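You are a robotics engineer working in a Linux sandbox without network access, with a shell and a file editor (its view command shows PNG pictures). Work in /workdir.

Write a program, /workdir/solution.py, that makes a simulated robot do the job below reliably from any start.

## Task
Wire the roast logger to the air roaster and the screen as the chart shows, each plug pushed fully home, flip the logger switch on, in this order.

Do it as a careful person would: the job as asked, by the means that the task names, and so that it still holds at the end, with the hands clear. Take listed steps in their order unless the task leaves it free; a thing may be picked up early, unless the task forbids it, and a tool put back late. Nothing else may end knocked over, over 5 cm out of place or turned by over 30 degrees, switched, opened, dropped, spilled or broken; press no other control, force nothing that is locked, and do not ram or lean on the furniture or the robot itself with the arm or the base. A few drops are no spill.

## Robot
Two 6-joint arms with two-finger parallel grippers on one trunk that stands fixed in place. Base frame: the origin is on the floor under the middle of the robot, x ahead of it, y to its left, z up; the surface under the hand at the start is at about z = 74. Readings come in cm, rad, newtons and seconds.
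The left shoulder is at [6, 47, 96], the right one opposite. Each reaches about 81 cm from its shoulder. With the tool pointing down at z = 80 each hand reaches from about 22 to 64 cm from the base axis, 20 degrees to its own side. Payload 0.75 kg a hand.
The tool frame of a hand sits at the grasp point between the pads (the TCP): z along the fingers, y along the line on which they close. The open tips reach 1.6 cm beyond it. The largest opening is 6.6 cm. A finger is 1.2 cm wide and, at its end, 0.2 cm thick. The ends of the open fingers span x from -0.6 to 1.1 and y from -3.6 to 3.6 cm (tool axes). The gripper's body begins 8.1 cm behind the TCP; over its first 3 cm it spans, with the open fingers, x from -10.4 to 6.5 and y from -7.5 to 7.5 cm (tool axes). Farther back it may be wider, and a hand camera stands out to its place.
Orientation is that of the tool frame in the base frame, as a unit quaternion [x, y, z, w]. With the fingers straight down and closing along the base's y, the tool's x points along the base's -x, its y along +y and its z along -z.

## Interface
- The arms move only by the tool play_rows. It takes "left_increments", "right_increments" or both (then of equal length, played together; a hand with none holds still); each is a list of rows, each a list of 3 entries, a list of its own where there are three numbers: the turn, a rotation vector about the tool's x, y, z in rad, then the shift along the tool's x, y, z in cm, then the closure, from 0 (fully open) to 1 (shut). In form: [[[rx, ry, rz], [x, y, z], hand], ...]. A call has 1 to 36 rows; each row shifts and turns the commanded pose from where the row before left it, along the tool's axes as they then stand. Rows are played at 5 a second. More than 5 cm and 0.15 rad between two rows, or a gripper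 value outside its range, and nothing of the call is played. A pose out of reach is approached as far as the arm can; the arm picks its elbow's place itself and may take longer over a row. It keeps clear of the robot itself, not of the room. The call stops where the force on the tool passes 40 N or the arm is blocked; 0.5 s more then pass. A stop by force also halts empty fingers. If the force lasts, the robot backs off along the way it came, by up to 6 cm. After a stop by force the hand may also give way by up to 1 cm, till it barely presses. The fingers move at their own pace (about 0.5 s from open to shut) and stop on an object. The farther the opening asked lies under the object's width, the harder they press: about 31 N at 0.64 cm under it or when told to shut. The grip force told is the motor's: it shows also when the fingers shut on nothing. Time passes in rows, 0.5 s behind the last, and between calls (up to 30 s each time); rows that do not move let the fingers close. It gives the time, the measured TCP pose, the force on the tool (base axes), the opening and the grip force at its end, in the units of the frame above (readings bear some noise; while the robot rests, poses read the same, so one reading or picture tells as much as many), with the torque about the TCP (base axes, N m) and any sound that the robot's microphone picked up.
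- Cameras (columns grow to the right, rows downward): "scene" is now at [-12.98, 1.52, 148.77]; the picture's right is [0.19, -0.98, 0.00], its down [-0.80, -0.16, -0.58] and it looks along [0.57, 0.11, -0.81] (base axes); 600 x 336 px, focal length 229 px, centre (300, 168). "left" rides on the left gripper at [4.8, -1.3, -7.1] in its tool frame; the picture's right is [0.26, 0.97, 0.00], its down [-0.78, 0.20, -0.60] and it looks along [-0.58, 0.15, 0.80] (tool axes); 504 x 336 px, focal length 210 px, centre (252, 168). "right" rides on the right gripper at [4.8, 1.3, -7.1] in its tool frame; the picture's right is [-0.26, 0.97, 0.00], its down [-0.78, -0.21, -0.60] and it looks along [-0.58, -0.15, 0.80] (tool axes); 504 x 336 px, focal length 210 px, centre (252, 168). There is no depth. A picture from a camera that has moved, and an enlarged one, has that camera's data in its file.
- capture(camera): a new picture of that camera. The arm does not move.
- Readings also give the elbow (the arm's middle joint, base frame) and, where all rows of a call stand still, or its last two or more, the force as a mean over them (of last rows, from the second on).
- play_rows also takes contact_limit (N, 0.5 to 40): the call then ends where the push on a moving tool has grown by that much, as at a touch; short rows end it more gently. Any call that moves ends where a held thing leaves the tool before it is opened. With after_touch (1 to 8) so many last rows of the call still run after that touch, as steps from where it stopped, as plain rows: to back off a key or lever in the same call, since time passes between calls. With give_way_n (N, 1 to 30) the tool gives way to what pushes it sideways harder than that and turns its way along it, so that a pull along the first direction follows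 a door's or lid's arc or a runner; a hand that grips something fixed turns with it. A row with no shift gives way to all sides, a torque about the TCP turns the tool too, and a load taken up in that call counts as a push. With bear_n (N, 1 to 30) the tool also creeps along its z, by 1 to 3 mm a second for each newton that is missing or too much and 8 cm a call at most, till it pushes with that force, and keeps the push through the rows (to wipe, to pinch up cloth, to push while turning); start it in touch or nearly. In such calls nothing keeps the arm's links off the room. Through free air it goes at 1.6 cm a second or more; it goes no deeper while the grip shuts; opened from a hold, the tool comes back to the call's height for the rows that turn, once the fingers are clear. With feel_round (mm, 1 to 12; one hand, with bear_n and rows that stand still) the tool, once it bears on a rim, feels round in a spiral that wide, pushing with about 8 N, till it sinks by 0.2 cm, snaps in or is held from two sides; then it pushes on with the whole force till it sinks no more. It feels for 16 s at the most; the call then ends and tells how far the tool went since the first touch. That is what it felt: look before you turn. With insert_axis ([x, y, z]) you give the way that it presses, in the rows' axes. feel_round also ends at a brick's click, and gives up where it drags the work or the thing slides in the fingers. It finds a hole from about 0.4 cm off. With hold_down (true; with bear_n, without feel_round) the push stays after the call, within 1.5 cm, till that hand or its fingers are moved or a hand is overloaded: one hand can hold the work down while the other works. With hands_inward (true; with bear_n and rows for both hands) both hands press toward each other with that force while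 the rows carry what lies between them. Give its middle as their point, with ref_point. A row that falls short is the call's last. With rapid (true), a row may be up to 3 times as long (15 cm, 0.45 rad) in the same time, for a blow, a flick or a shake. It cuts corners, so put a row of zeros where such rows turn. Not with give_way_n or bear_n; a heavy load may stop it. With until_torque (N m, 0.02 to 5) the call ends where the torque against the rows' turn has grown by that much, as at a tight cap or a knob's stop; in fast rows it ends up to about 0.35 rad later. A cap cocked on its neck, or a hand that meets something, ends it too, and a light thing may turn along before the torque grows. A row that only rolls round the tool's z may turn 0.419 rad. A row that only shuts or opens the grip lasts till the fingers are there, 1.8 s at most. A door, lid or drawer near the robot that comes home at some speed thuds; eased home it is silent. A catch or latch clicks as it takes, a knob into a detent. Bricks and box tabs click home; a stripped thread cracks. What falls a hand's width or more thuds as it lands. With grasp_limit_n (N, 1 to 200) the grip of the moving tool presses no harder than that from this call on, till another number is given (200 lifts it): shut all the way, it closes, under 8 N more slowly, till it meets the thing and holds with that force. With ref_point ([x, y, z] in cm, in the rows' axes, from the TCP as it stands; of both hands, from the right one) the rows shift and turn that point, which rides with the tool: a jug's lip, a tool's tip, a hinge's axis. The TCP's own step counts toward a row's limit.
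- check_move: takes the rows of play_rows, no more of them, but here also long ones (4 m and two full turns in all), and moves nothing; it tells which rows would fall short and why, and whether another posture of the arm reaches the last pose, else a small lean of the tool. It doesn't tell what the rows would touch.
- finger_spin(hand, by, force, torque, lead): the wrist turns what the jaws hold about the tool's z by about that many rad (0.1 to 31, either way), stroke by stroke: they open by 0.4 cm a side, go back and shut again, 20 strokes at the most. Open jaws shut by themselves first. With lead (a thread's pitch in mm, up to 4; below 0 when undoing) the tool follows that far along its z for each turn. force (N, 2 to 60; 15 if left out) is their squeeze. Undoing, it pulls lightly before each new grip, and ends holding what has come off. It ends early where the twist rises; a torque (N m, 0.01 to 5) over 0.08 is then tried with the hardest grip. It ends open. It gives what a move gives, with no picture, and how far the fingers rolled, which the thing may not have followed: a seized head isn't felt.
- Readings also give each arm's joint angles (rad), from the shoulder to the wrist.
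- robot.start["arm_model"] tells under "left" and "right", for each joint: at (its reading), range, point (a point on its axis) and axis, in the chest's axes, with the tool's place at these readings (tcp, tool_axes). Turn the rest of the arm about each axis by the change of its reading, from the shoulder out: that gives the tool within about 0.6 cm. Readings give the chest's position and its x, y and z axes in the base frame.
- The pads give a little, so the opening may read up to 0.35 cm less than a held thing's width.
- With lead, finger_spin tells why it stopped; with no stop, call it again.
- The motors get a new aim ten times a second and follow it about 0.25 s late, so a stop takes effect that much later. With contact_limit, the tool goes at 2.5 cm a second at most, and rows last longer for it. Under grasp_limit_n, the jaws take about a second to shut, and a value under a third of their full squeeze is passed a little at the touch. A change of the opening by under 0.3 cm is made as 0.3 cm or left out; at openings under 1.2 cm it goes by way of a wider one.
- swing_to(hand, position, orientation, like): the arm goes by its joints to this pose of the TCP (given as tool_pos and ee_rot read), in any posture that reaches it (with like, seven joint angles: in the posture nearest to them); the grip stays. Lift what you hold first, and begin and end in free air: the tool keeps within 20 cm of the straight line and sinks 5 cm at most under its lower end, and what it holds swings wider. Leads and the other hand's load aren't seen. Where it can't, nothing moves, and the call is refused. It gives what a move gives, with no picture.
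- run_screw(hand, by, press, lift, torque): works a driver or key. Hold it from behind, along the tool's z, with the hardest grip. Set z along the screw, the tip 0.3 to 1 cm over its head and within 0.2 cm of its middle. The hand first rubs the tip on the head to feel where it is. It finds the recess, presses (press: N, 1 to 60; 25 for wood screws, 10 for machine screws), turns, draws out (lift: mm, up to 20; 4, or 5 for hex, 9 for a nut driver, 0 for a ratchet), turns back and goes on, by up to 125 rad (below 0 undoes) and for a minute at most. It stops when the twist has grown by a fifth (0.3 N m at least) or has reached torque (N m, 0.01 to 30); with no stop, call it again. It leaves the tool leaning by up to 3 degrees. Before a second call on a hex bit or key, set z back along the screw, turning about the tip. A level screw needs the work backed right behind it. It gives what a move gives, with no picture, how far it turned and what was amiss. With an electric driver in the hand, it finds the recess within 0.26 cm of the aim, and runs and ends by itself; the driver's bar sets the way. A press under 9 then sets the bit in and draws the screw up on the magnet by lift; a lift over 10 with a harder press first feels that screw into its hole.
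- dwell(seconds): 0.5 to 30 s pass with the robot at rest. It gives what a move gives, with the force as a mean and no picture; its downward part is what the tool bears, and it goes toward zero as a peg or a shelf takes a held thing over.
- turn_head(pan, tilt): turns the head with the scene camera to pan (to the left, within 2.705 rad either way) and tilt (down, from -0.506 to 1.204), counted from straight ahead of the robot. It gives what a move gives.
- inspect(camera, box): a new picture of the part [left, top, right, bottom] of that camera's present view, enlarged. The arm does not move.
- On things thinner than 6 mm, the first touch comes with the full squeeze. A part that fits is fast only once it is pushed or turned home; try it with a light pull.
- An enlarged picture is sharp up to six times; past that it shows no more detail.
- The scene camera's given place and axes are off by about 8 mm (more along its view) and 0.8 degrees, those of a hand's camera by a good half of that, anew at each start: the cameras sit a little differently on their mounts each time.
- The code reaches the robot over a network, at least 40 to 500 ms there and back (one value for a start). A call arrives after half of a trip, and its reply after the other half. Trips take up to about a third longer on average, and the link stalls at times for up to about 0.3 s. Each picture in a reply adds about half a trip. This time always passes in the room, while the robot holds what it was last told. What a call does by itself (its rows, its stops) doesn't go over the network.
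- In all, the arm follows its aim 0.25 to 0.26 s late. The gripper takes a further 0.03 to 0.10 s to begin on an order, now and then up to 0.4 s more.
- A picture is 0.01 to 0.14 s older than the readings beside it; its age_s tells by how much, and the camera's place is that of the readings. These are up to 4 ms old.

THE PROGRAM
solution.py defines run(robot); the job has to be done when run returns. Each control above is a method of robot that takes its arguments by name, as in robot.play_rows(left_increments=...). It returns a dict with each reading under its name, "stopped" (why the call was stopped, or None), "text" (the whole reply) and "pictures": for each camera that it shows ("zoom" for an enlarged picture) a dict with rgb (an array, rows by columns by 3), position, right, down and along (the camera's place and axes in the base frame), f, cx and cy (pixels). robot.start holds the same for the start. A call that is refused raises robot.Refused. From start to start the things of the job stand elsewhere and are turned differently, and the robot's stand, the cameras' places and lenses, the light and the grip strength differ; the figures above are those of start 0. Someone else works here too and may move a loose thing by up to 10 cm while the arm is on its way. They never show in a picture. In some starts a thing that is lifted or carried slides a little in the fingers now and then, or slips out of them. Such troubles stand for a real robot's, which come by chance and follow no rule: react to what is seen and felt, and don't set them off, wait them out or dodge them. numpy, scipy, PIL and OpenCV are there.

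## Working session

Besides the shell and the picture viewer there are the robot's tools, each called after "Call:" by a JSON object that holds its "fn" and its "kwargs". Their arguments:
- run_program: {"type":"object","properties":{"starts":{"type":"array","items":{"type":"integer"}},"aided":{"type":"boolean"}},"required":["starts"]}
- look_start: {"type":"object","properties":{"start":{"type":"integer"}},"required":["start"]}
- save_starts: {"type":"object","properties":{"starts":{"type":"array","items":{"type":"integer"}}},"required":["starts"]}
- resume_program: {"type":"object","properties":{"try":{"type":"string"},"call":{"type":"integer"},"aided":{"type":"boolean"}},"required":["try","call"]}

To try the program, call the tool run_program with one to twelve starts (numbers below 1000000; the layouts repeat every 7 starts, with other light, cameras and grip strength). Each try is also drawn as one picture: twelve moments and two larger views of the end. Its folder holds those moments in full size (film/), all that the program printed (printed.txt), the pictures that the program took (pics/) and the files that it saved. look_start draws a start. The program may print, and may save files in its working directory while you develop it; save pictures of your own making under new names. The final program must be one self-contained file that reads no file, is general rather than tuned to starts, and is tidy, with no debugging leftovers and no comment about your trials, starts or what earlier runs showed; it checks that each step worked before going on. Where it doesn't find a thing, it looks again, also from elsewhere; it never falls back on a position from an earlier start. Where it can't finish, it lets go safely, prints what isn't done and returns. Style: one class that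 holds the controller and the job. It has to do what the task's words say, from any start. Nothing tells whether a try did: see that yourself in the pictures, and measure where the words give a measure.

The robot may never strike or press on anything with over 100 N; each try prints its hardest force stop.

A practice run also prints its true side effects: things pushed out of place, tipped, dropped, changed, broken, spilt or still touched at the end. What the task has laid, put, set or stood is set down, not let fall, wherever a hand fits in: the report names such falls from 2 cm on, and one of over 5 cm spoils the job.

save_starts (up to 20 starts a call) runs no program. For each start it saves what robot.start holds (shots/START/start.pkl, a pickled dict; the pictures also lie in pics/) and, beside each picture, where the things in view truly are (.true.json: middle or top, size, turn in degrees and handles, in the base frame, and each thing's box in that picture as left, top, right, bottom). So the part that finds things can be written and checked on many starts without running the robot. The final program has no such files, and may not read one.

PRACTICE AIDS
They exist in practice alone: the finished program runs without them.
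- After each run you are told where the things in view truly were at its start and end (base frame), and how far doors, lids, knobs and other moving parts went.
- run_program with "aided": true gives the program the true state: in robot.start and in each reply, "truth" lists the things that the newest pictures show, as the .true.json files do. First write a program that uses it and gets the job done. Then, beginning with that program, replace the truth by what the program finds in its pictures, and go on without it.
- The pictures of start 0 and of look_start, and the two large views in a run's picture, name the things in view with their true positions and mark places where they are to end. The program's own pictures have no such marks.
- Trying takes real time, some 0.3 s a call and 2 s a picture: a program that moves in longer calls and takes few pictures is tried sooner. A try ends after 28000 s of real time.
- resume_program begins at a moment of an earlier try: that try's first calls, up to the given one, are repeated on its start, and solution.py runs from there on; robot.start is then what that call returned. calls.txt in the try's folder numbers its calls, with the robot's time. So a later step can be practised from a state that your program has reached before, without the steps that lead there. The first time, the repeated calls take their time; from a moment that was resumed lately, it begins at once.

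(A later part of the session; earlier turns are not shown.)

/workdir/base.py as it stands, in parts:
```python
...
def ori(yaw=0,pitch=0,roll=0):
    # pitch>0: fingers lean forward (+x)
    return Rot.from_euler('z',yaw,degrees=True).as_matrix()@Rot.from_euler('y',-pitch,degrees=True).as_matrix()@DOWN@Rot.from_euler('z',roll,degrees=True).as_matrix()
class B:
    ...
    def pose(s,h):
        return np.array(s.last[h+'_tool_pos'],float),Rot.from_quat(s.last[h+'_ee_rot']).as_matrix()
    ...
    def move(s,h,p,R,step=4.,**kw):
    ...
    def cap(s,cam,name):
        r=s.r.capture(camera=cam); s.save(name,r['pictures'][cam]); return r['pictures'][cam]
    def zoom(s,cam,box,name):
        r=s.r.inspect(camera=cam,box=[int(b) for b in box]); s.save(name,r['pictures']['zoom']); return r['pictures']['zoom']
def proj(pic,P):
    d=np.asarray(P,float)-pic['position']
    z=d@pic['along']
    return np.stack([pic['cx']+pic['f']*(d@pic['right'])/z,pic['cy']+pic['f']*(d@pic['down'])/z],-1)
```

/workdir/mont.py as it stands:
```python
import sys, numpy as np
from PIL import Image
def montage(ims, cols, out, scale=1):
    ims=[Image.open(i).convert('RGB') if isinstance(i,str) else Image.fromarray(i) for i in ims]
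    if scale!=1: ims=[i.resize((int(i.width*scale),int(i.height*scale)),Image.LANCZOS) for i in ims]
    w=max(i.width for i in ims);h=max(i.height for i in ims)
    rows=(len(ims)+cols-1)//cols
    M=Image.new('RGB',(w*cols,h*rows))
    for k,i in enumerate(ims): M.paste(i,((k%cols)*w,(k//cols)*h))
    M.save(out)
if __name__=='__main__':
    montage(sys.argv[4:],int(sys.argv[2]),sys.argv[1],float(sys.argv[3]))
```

View /workdir/v/a.png

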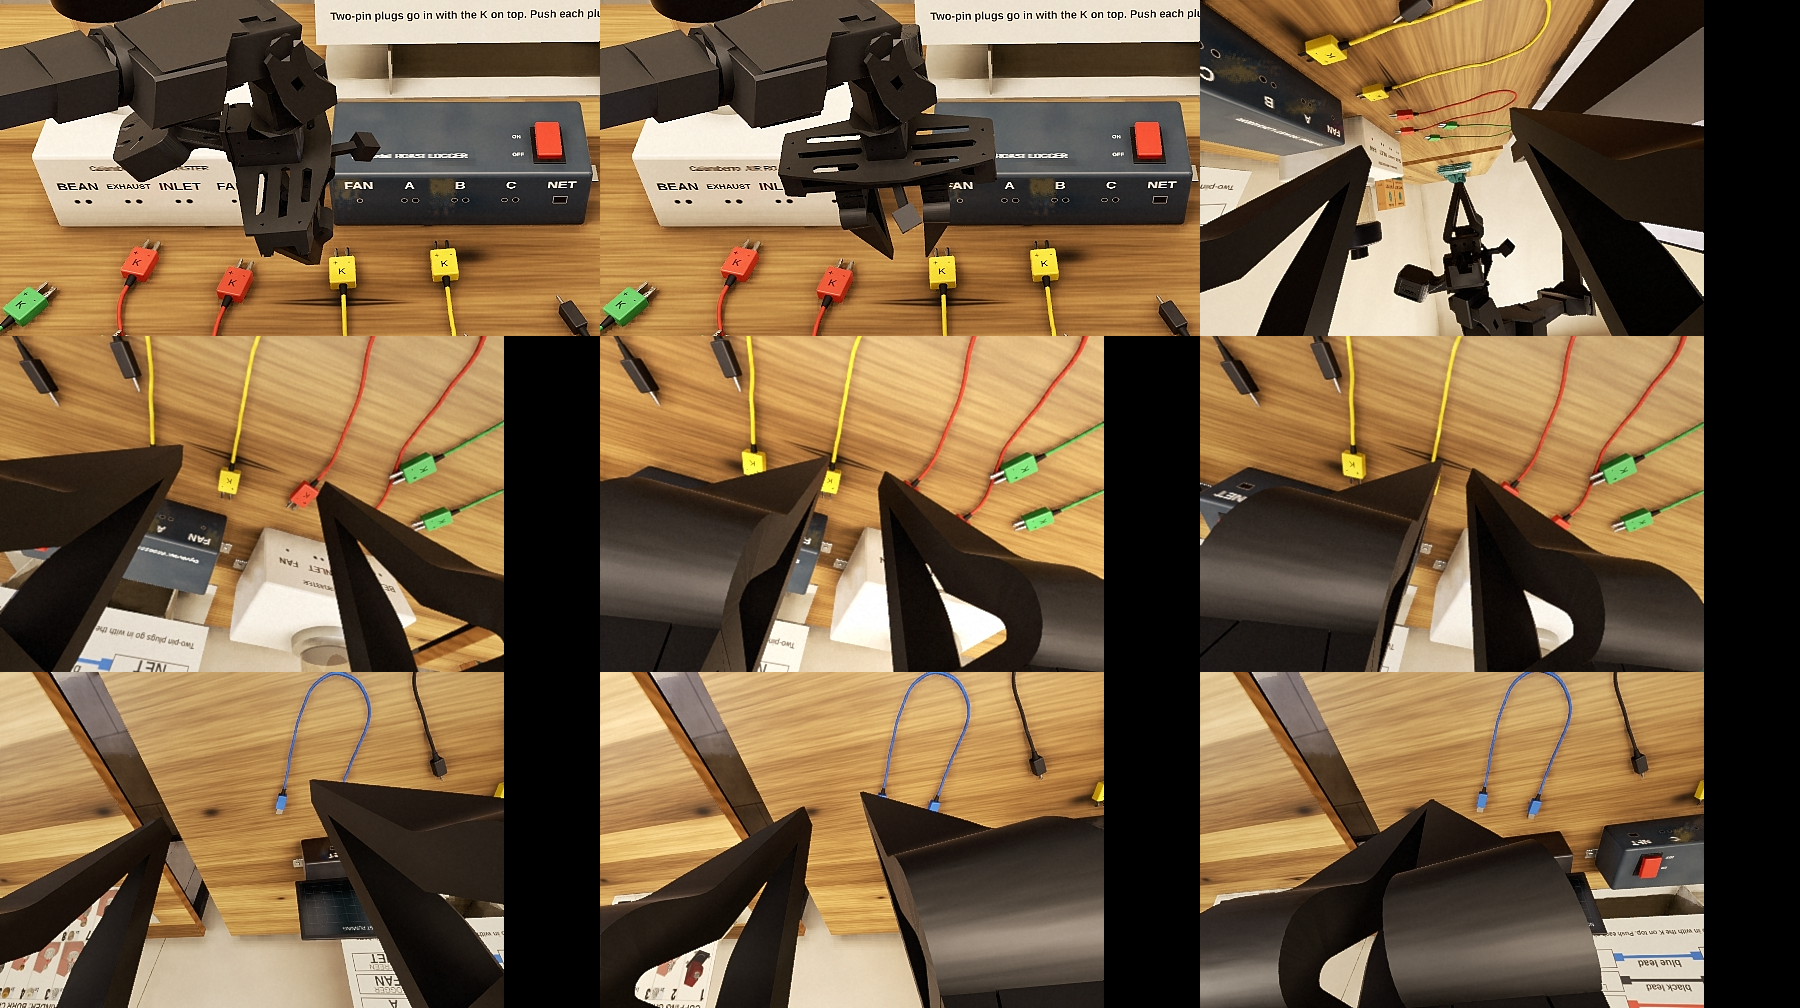

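View /workdir/runs/004_start0/film.png

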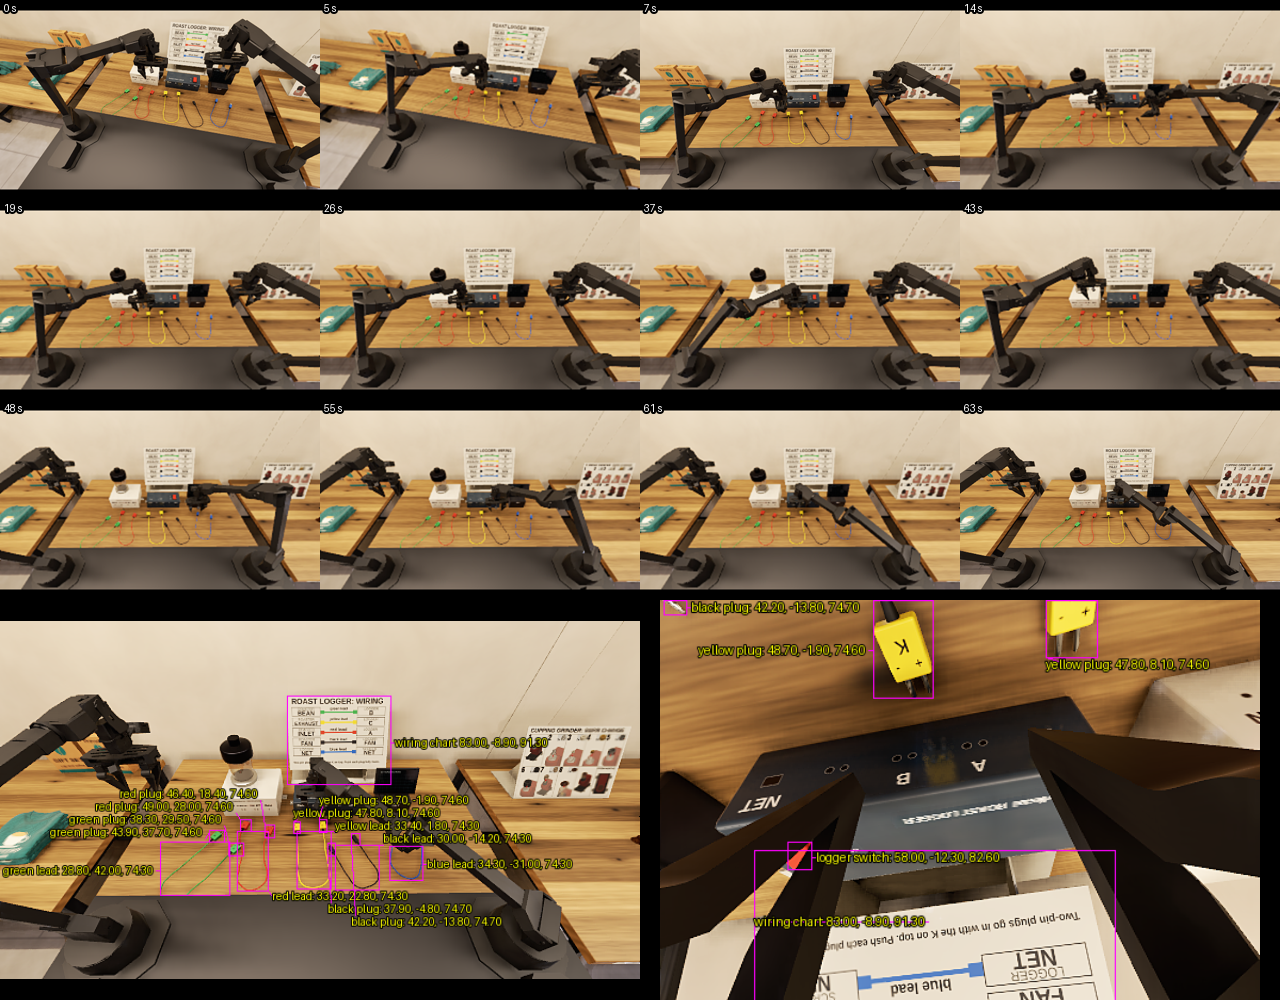

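```bash
cd /workdir/runs/004_start0; python3 /workdir/mont.py /workdir/v/a.png 4 1 l0.png l0z.png l1z.png l2z.png l3z.png l4z.png l5z.png r0z.png r1z.png r2z.png r3z.png r4z.png r5z.png r5.png r4.png r3.png
cd /workdir; cat > kin.py <<'E'
import numpy as np, pickle
from scipy.spatial.transform import Rotation as Rot
from scipy.optimize import least_squares
from base import ori
S=pickle.load(open('/workdir/shots/0/start.pkl','rb'))
IDX=[0,1,3,4,5,6]
def fk(h,q,S=S):
    m=S['arm_model'][h]
    R=np.eye(3);t=np.zeros(3)
    for k,i in enumerate(IDX):
        a=np.array(m['axis'][i]);a=a/np.linalg.norm(a);p=np.array(m['point'][i])
        Ri=Rot.from_rotvec(a*(q[k]-m['at'][i])).as_matrix()
        t=t+R@(p-Ri@p);R=R@Ri
    return R@np.array(m['tcp'])+t+S['chest position'],R@np.array(m['tool_axes']).T
def ik(h,p,R,q0=(0.8,.6,1.5,-.4,.8,1.1)):
    m=S['arm_model'][h]; rg=np.array(m['range'])[IDX]
    def f(q):
        a,B=fk(h,q); return np.r_[a-p,20*Rot.from_matrix(B@R.T).as_rotvec()]
    r=least_squares(f,q0,bounds=(rg[:,0],rg[:,1])); return r.x,np.linalg.norm(r.fun)
def jac(h,q):
    p,R=fk(h,q);J=np.zeros((6,6))
    for k in range(6):
        d=np.array(q,float);d[k]+=1e-5;a,B=fk(h,d);J[:3,k]=(a-p)/1e5**-1;J[3:,k]=Rot.from_matrix(B@R.T).as_rotvec()*1e5
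    return J
if __name__=='__main__':
    np.set_printoptions(precision=2,suppress=True,linewidth=200)
    print(fk('left',[0.85, 0.588, 1.723, -0.723, 0.595, 1.412]))
    for y in (24,20,12,8,4,0,-4):
        for pt in (10,20,30,40,50):
            q,e=ik('left',np.array([52.5,y,79]),ori(0,pt)); q2,e2=ik('left',np.array([49,y,75.6]),ori(0,pt))
            print(y,pt,q,round(e,2),'  table',q2,round(e2,2))
E
python3 kin.py
```

```text
(array([44.76, 14.1 , 80.08]), array([[-0.87, -0.  ,  0.5 ],
       [-0.  ,  1.  , -0.  ],
       [-0.5 , -0.  , -0.87]]))
24 10 [ 0.49  0.7   1.46 -0.11  0.84  0.56] 0.0   table [ 0.53  0.68  1.63 -0.14  0.69  0.63] 0.0
24 20 [ 0.53  0.63  1.62 -0.3   0.61  0.75] 0.0   table [ 0.57  0.64  1.76 -0.41  0.48  0.91] 0.0
24 30 [ 0.56  0.6   1.75 -0.7   0.43  1.15] 0.0   table [ 0.61  0.62  1.88 -0.98  0.35  1.5 ] 0.0
24 40 [ 0.6   0.6   1.86 -1.36  0.38  1.83] 0.0   table [ 0.65  0.63  1.97 -1.69  0.4   2.22] 0.0
24 50 [ 0.64  0.62  1.94 -1.91  0.5   2.4 ] 0.0   table [ 0.69  0.68  2.03 -2.07  0.59  2.64] 0.0
20 10 [ 0.56  0.75  1.34 -0.12  0.9   0.63] 0.0   table [ 0.6   0.74  1.51 -0.14  0.75  0.7 ] 0.0
20 20 [ 0.6   0.69  1.51 -0.31  0.68  0.81] 0.0   table [ 0.64  0.69  1.65 -0.4   0.55  0.96] 0.0
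20 30 [ 0.64  0.65  1.64 -0.66  0.5   1.17] 0.0   table [ 0.69  0.67  1.77 -0.88  0.42  1.44] 0.0
20 40 [ 0.68  0.65  1.75 -1.21  0.44  1.73] 0.0   table [ 0.73  0.68  1.86 -1.48  0.44  2.07] 0.0
20 50 [ 0.71  0.67  1.83 -1.72  0.53  2.25] 0.0   table [ 0.77  0.72  1.92 -1.88  0.59  2.5 ] 0.0
12 10 [ 0.68  0.92  1.02 -0.12  1.07  0.73] 0.0   table [ 0.72  0.88  1.22 -0.15  0.91  0.81] 0.0
12 20 [ 0.72  0.84  1.21 -0.31  0.85  0.9 ] 0.0   table [ 0.77  0.82  1.37 -0.37  0.72  1.02] 0.0
12 30 [ 0.76  0.79  1.36 -0.58  0.68  1.17] 0.0   table [ 0.81  0.8   1.5  -0.71  0.59  1.36] 0.0
12 40 [ 0.8   0.78  1.48 -0.97  0.59  1.56] 0.0   table [ 0.86  0.8   1.59 -1.14  0.56  1.8 ] 0.0
12 50 [ 0.84  0.79  1.56 -1.4   0.62  1.98] 0.0   table [ 0.9   0.82  1.65 -1.53  0.64  2.2 ] 0.0
8 10 [ 0.74  1.05  0.77 -0.12  1.2   0.77] 0.0   table [ 0.78  0.98  1.02 -0.14  1.02  0.84] 0.0
8 20 [ 0.78  0.94  1.01 -0.3   0.96  0.92] 0.0   table [ 0.82  0.91  1.19 -0.35  0.83  1.03] 0.0
8 30 [ 0.82  0.88  1.18 -0.54  0.78  1.15] 0.0   table [ 0.87  0.88  1.32 -0.64  0.69  1.32] 0.0
8 40 [ 0.86  0.86  1.3  -0.88  0.68  1.48] 0.0   table [ 0.91  0.87  1.42 -1.02  0.64  1.69] 0.0
8 50 [ 0.9   0.87  1.39 -1.26  0.68  1.85] 0.0   table [ 0.95  0.89  1.48 -1.38  0.69  2.05] 0.0
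4 10 [ 0.78  1.22  0.42 -0.12  1.36  0.8 ] 0.49   table [ 0.83  1.12  0.73 -0.14  1.17  0.87] 0.0
4 20 [ 0.83  1.09  0.72 -0.28  1.11  0.92] 0.0   table [ 0.87  1.03  0.96 -0.33  0.95  1.03] 0.0
4 30 [ 0.87  1.    0.94 -0.5   0.91  1.12] 0.0   table [ 0.92  0.98  1.11 -0.58  0.8   1.27] 0.0
4 40 [ 0.91  0.96  1.09 -0.8   0.79  1.4 ] 0.0   table [ 0.96  0.96  1.22 -0.9   0.73  1.59] 0.0
4 50 [ 0.94  0.96  1.19 -1.13  0.75  1.72] 0.0   table [ 1.    0.98  1.29 -1.24  0.75  1.91] 0.0
0 10 [ 0.83  1.22  0.42 -0.13  1.29  0.84] 2.56   table [ 0.87  1.22  0.53 -0.14  1.24  0.9 ] 1.21
0 20 [ 0.87  1.22  0.45 -0.28  1.22  0.93] 1.03   table [ 0.91  1.2   0.6  -0.3   1.14  1.01] 0.0
0 30 [ 0.91  1.18  0.57 -0.46  1.09  1.06] 0.0   table [ 0.96  1.11  0.83 -0.53  0.95  1.22] 0.0
0 40 [ 0.95  1.11  0.8  -0.71  0.92  1.3 ] 0.0   table [ 1.    1.08  0.97 -0.81  0.85  1.48] 0.0
0 50 [ 0.98  1.09  0.93 -1.01  0.85  1.58] 0.0   table [ 1.04  1.09  1.05 -1.11  0.83  1.76] 0.0
-4 10 [ 0.87  1.22  0.43 -0.13  1.22  0.89] 4.73   table [ 0.91  1.22  0.53 -0.14  1.17  0.94] 3.44
-4 20 [ 0.91  1.22  0.46 -0.29  1.15  0.97] 3.3   table [ 0.95  1.22  0.56 -0.31  1.1   1.04] 2.16
-4 30 [ 0.94  1.22  0.5  -0.46  1.07  1.08] 2.09   table [ 0.99  1.22  0.61 -0.5   1.03  1.18] 1.14
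-4 40 [ 0.98  1.22  0.56 -0.67  1.    1.24] 1.17   table [ 1.03  1.22  0.68 -0.73  0.96  1.37] 0.49
-4 50 [ 1.02  1.22  0.64 -0.92  0.94  1.45] 0.67   table [ 1.07  1.22  0.77 -0.99  0.92  1.6 ] 0.3
```

View /workdir/v/a.png

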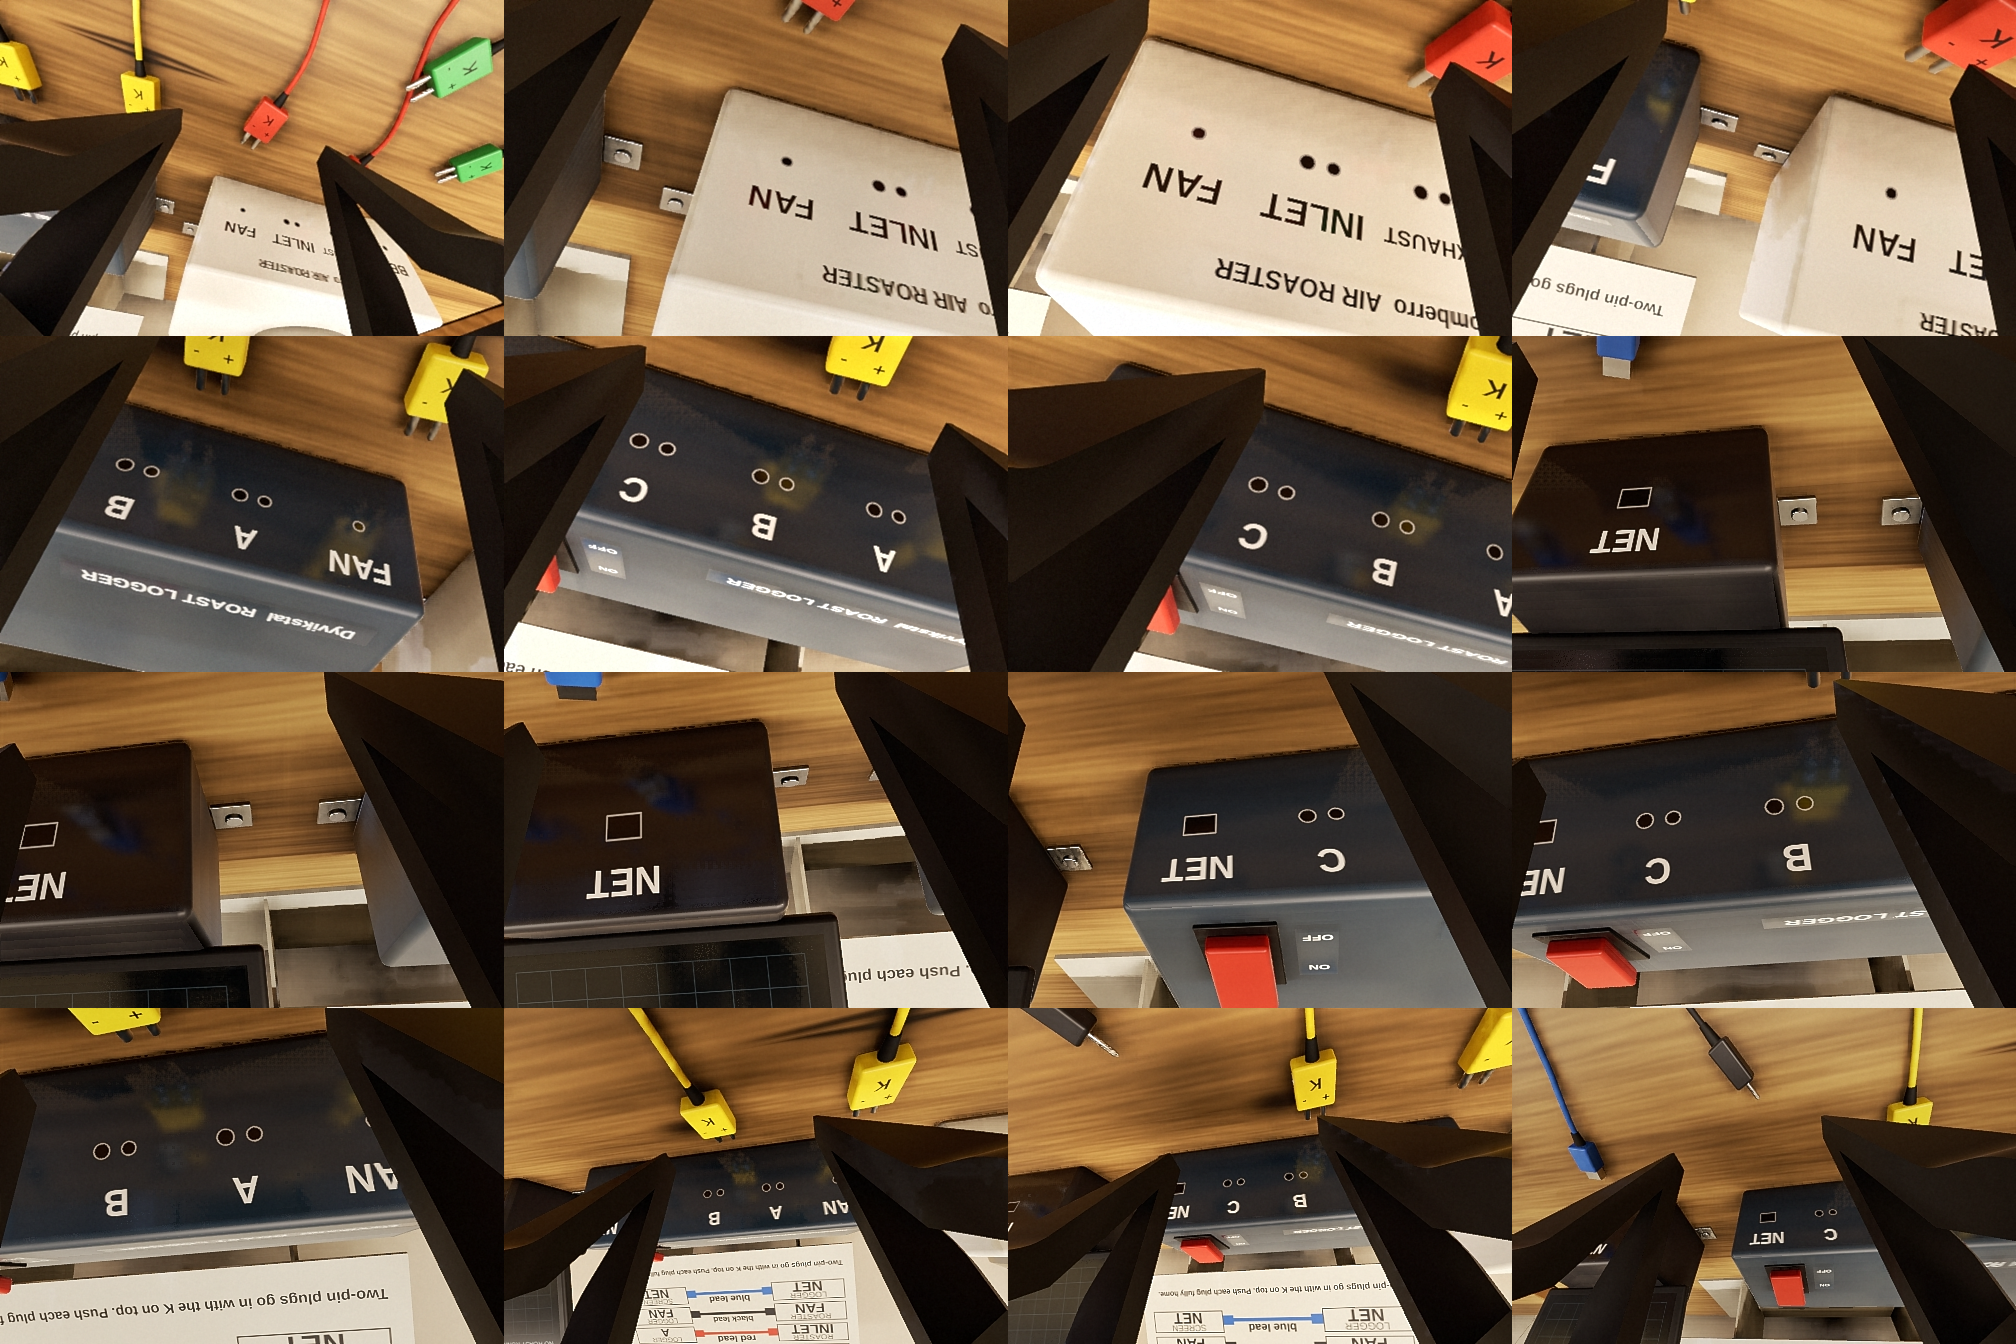

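```bash
cd /workdir; cat > vis.py <<'E'
import numpy as np, pickle, cv2
from base import proj
from PIL import Image
from mont import montage
np.set_printoptions(precision=3,suppress=True,linewidth=200)
def load(f): return pickle.load(open(f+'.pkl','rb'))['pic']
def ray(pic,u,v):
    d=pic['along']+pic['right']*(u-pic['cx'])/pic['f']+pic['down']*(v-pic['cy'])/pic['f']; return d
def hit(pic,u,v,ax,val):
    d=ray(pic,u,v); return pic['position']+d*(val-pic['position'][ax])/d[ax]
def rect(pic,o,a,b,w,h,s):
    U,V=np.meshgrid(np.arange(int(w*s))/s,np.arange(int(h*s))/s)
    P=np.array(o)+U[...,None]*np.array(a)+V[...,None]*np.array(b)
    uv=proj(pic,P).astype(np.float32)-0.5
    return cv2.remap(pic['rgb'],uv[...,0],uv[...,1],cv2.INTER_CUBIC)
E
python3 -c "
from vis import *
L=load('runs/003_start0/z_logger');R=load('runs/003_start0/z_roaster');S=load('runs/003_start0/z_screen')
print(hit(L,92,587-336,2,74),hit(L,450,586-336,2,74))
print(hit(R,10,598-336,2,74),hit(R,325,597-336,2,74))
print(hit(S,268,592-336,2,74),hit(S,462,592-336,2,74))
print('plug K',hit(L,248,627-336,2,75.3),hit(L,102,645-336,2,75.3))
print('switch',hit(L,396,462-336,2,83.2))
X=hit(L,250,587-336,2,74)[0]
ims=[rect(p,[X,y,86],[0,-1,0],[0,0,-1],26,13,40) for p,y in ((R,32),(L,8),(S,-12))]
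montage(ims,2,'v/a.png')
"
```

```text
[52.853 10.354 74.   ] [ 52.984 -15.515  74.   ]
[52.608 36.571 74.   ] [52.718 16.704 74.   ]
[ 53.185 -23.931  74.   ] [ 53.203 -36.218  74.   ]
plug K [48.184 -0.877 75.3  ] [46.617  9.099 75.3  ]
switch [ 56.415 -11.165  83.2  ]
```

View /workdir/v/a.png

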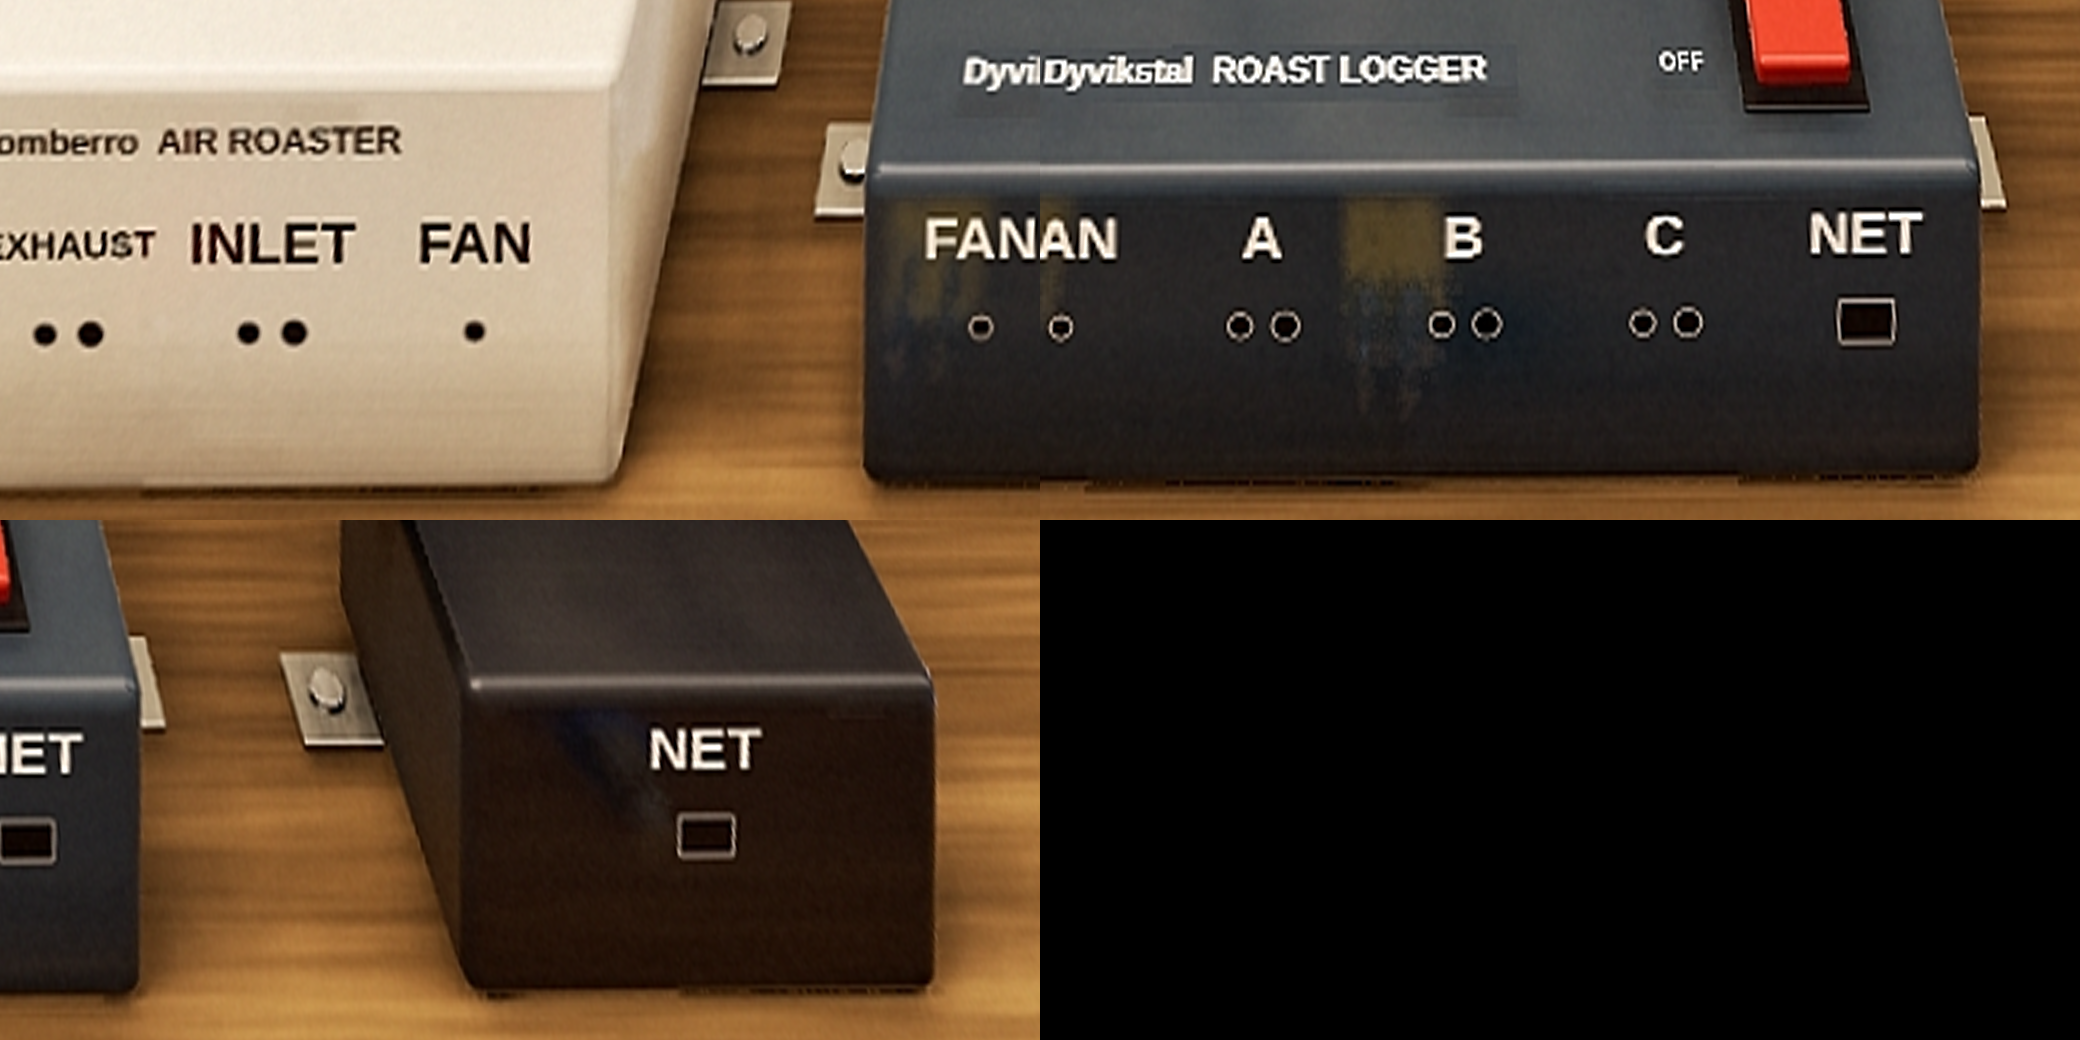

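```bash
cd /workdir; cat >> base.py <<'E'
def zbox(pic,P,k):
    H,W=pic['rgb'].shape[:2]
    u,v=proj(pic,P); w=int(round(W/k/2)); h=int(round(H/k/2))
    u=int(np.clip(u,w,W-w)); v=int(np.clip(v,h,H-h))
    return [u-w,v-h,u+w,v+h]
CAM={'left':([4.8,-1.3,-7.1],[0.26,0.97,0],[-0.78,0.20,-0.60],[-0.58,0.15,0.80]),'right':([4.8,1.3,-7.1],[-0.26,0.97,0],[-0.78,-0.21,-0.60],[-0.58,-0.15,0.80])}
def handpic(b,h):
    p,R=b.pose(h); c=CAM[h]
    return dict(position=p+R@c[0],right=R@c[1],down=R@c[2],along=R@c[3],f=209.8,cx=252,cy=168,rgb=np.zeros((336,504,3)))
def look(b,h,P,k,name):
    return b.zoom(h,zbox(handpic(b,h),P,k),name)
E
cat base.py > solution.py; cat >> solution.py <<'E'
def run(robot):
    b=B(robot); rng=np.random.default_rng(1)
    b.move('left',[30,42,105],ori(0)); b.move('right',[30,-42,105],ori(0))
    b.last=robot.turn_head(pan=0,tilt=0.75)
    p=b.cap('scene','scene')
    for name,P,k in [('chart',[83,-9,91],3.5),('roaster',[54,27,79],6),('logger',[54,-3,79],6),('screen',[54,-30,79],6),('leads',[42,0,75],1.8)]:
        b.zoom('scene',zbox(p,P,k),'z_'+name)
    for h,ys in (('left',[31,27,22,24,29,6,3,1,5,26,33]),('right',[-31,-28,-11,-8,-4,-1,-6,-13,-31])):
        k=0
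        b.move(h,[40,ys[0],90],ori(0,20))
        for y in ys:
            for j in range(3):
                lo=22 if abs(y)<5 else 8
                P=[rng.uniform(42,48),y+rng.uniform(-1,1),rng.uniform(79,85)]
                b.move(h,P,ori(rng.uniform(-15,15),rng.uniform(lo,32),rng.uniform(-10,10)))
                look(b,h,[54,y,79.5],2,'%s%02d'%(h,k)); k+=1
        b.move(h,[35,ys[-1],95],ori(0,10))
        b.move(h,[30,42 if h=='left' else -42,105],ori(0))
E
```

```text
(no output)
```

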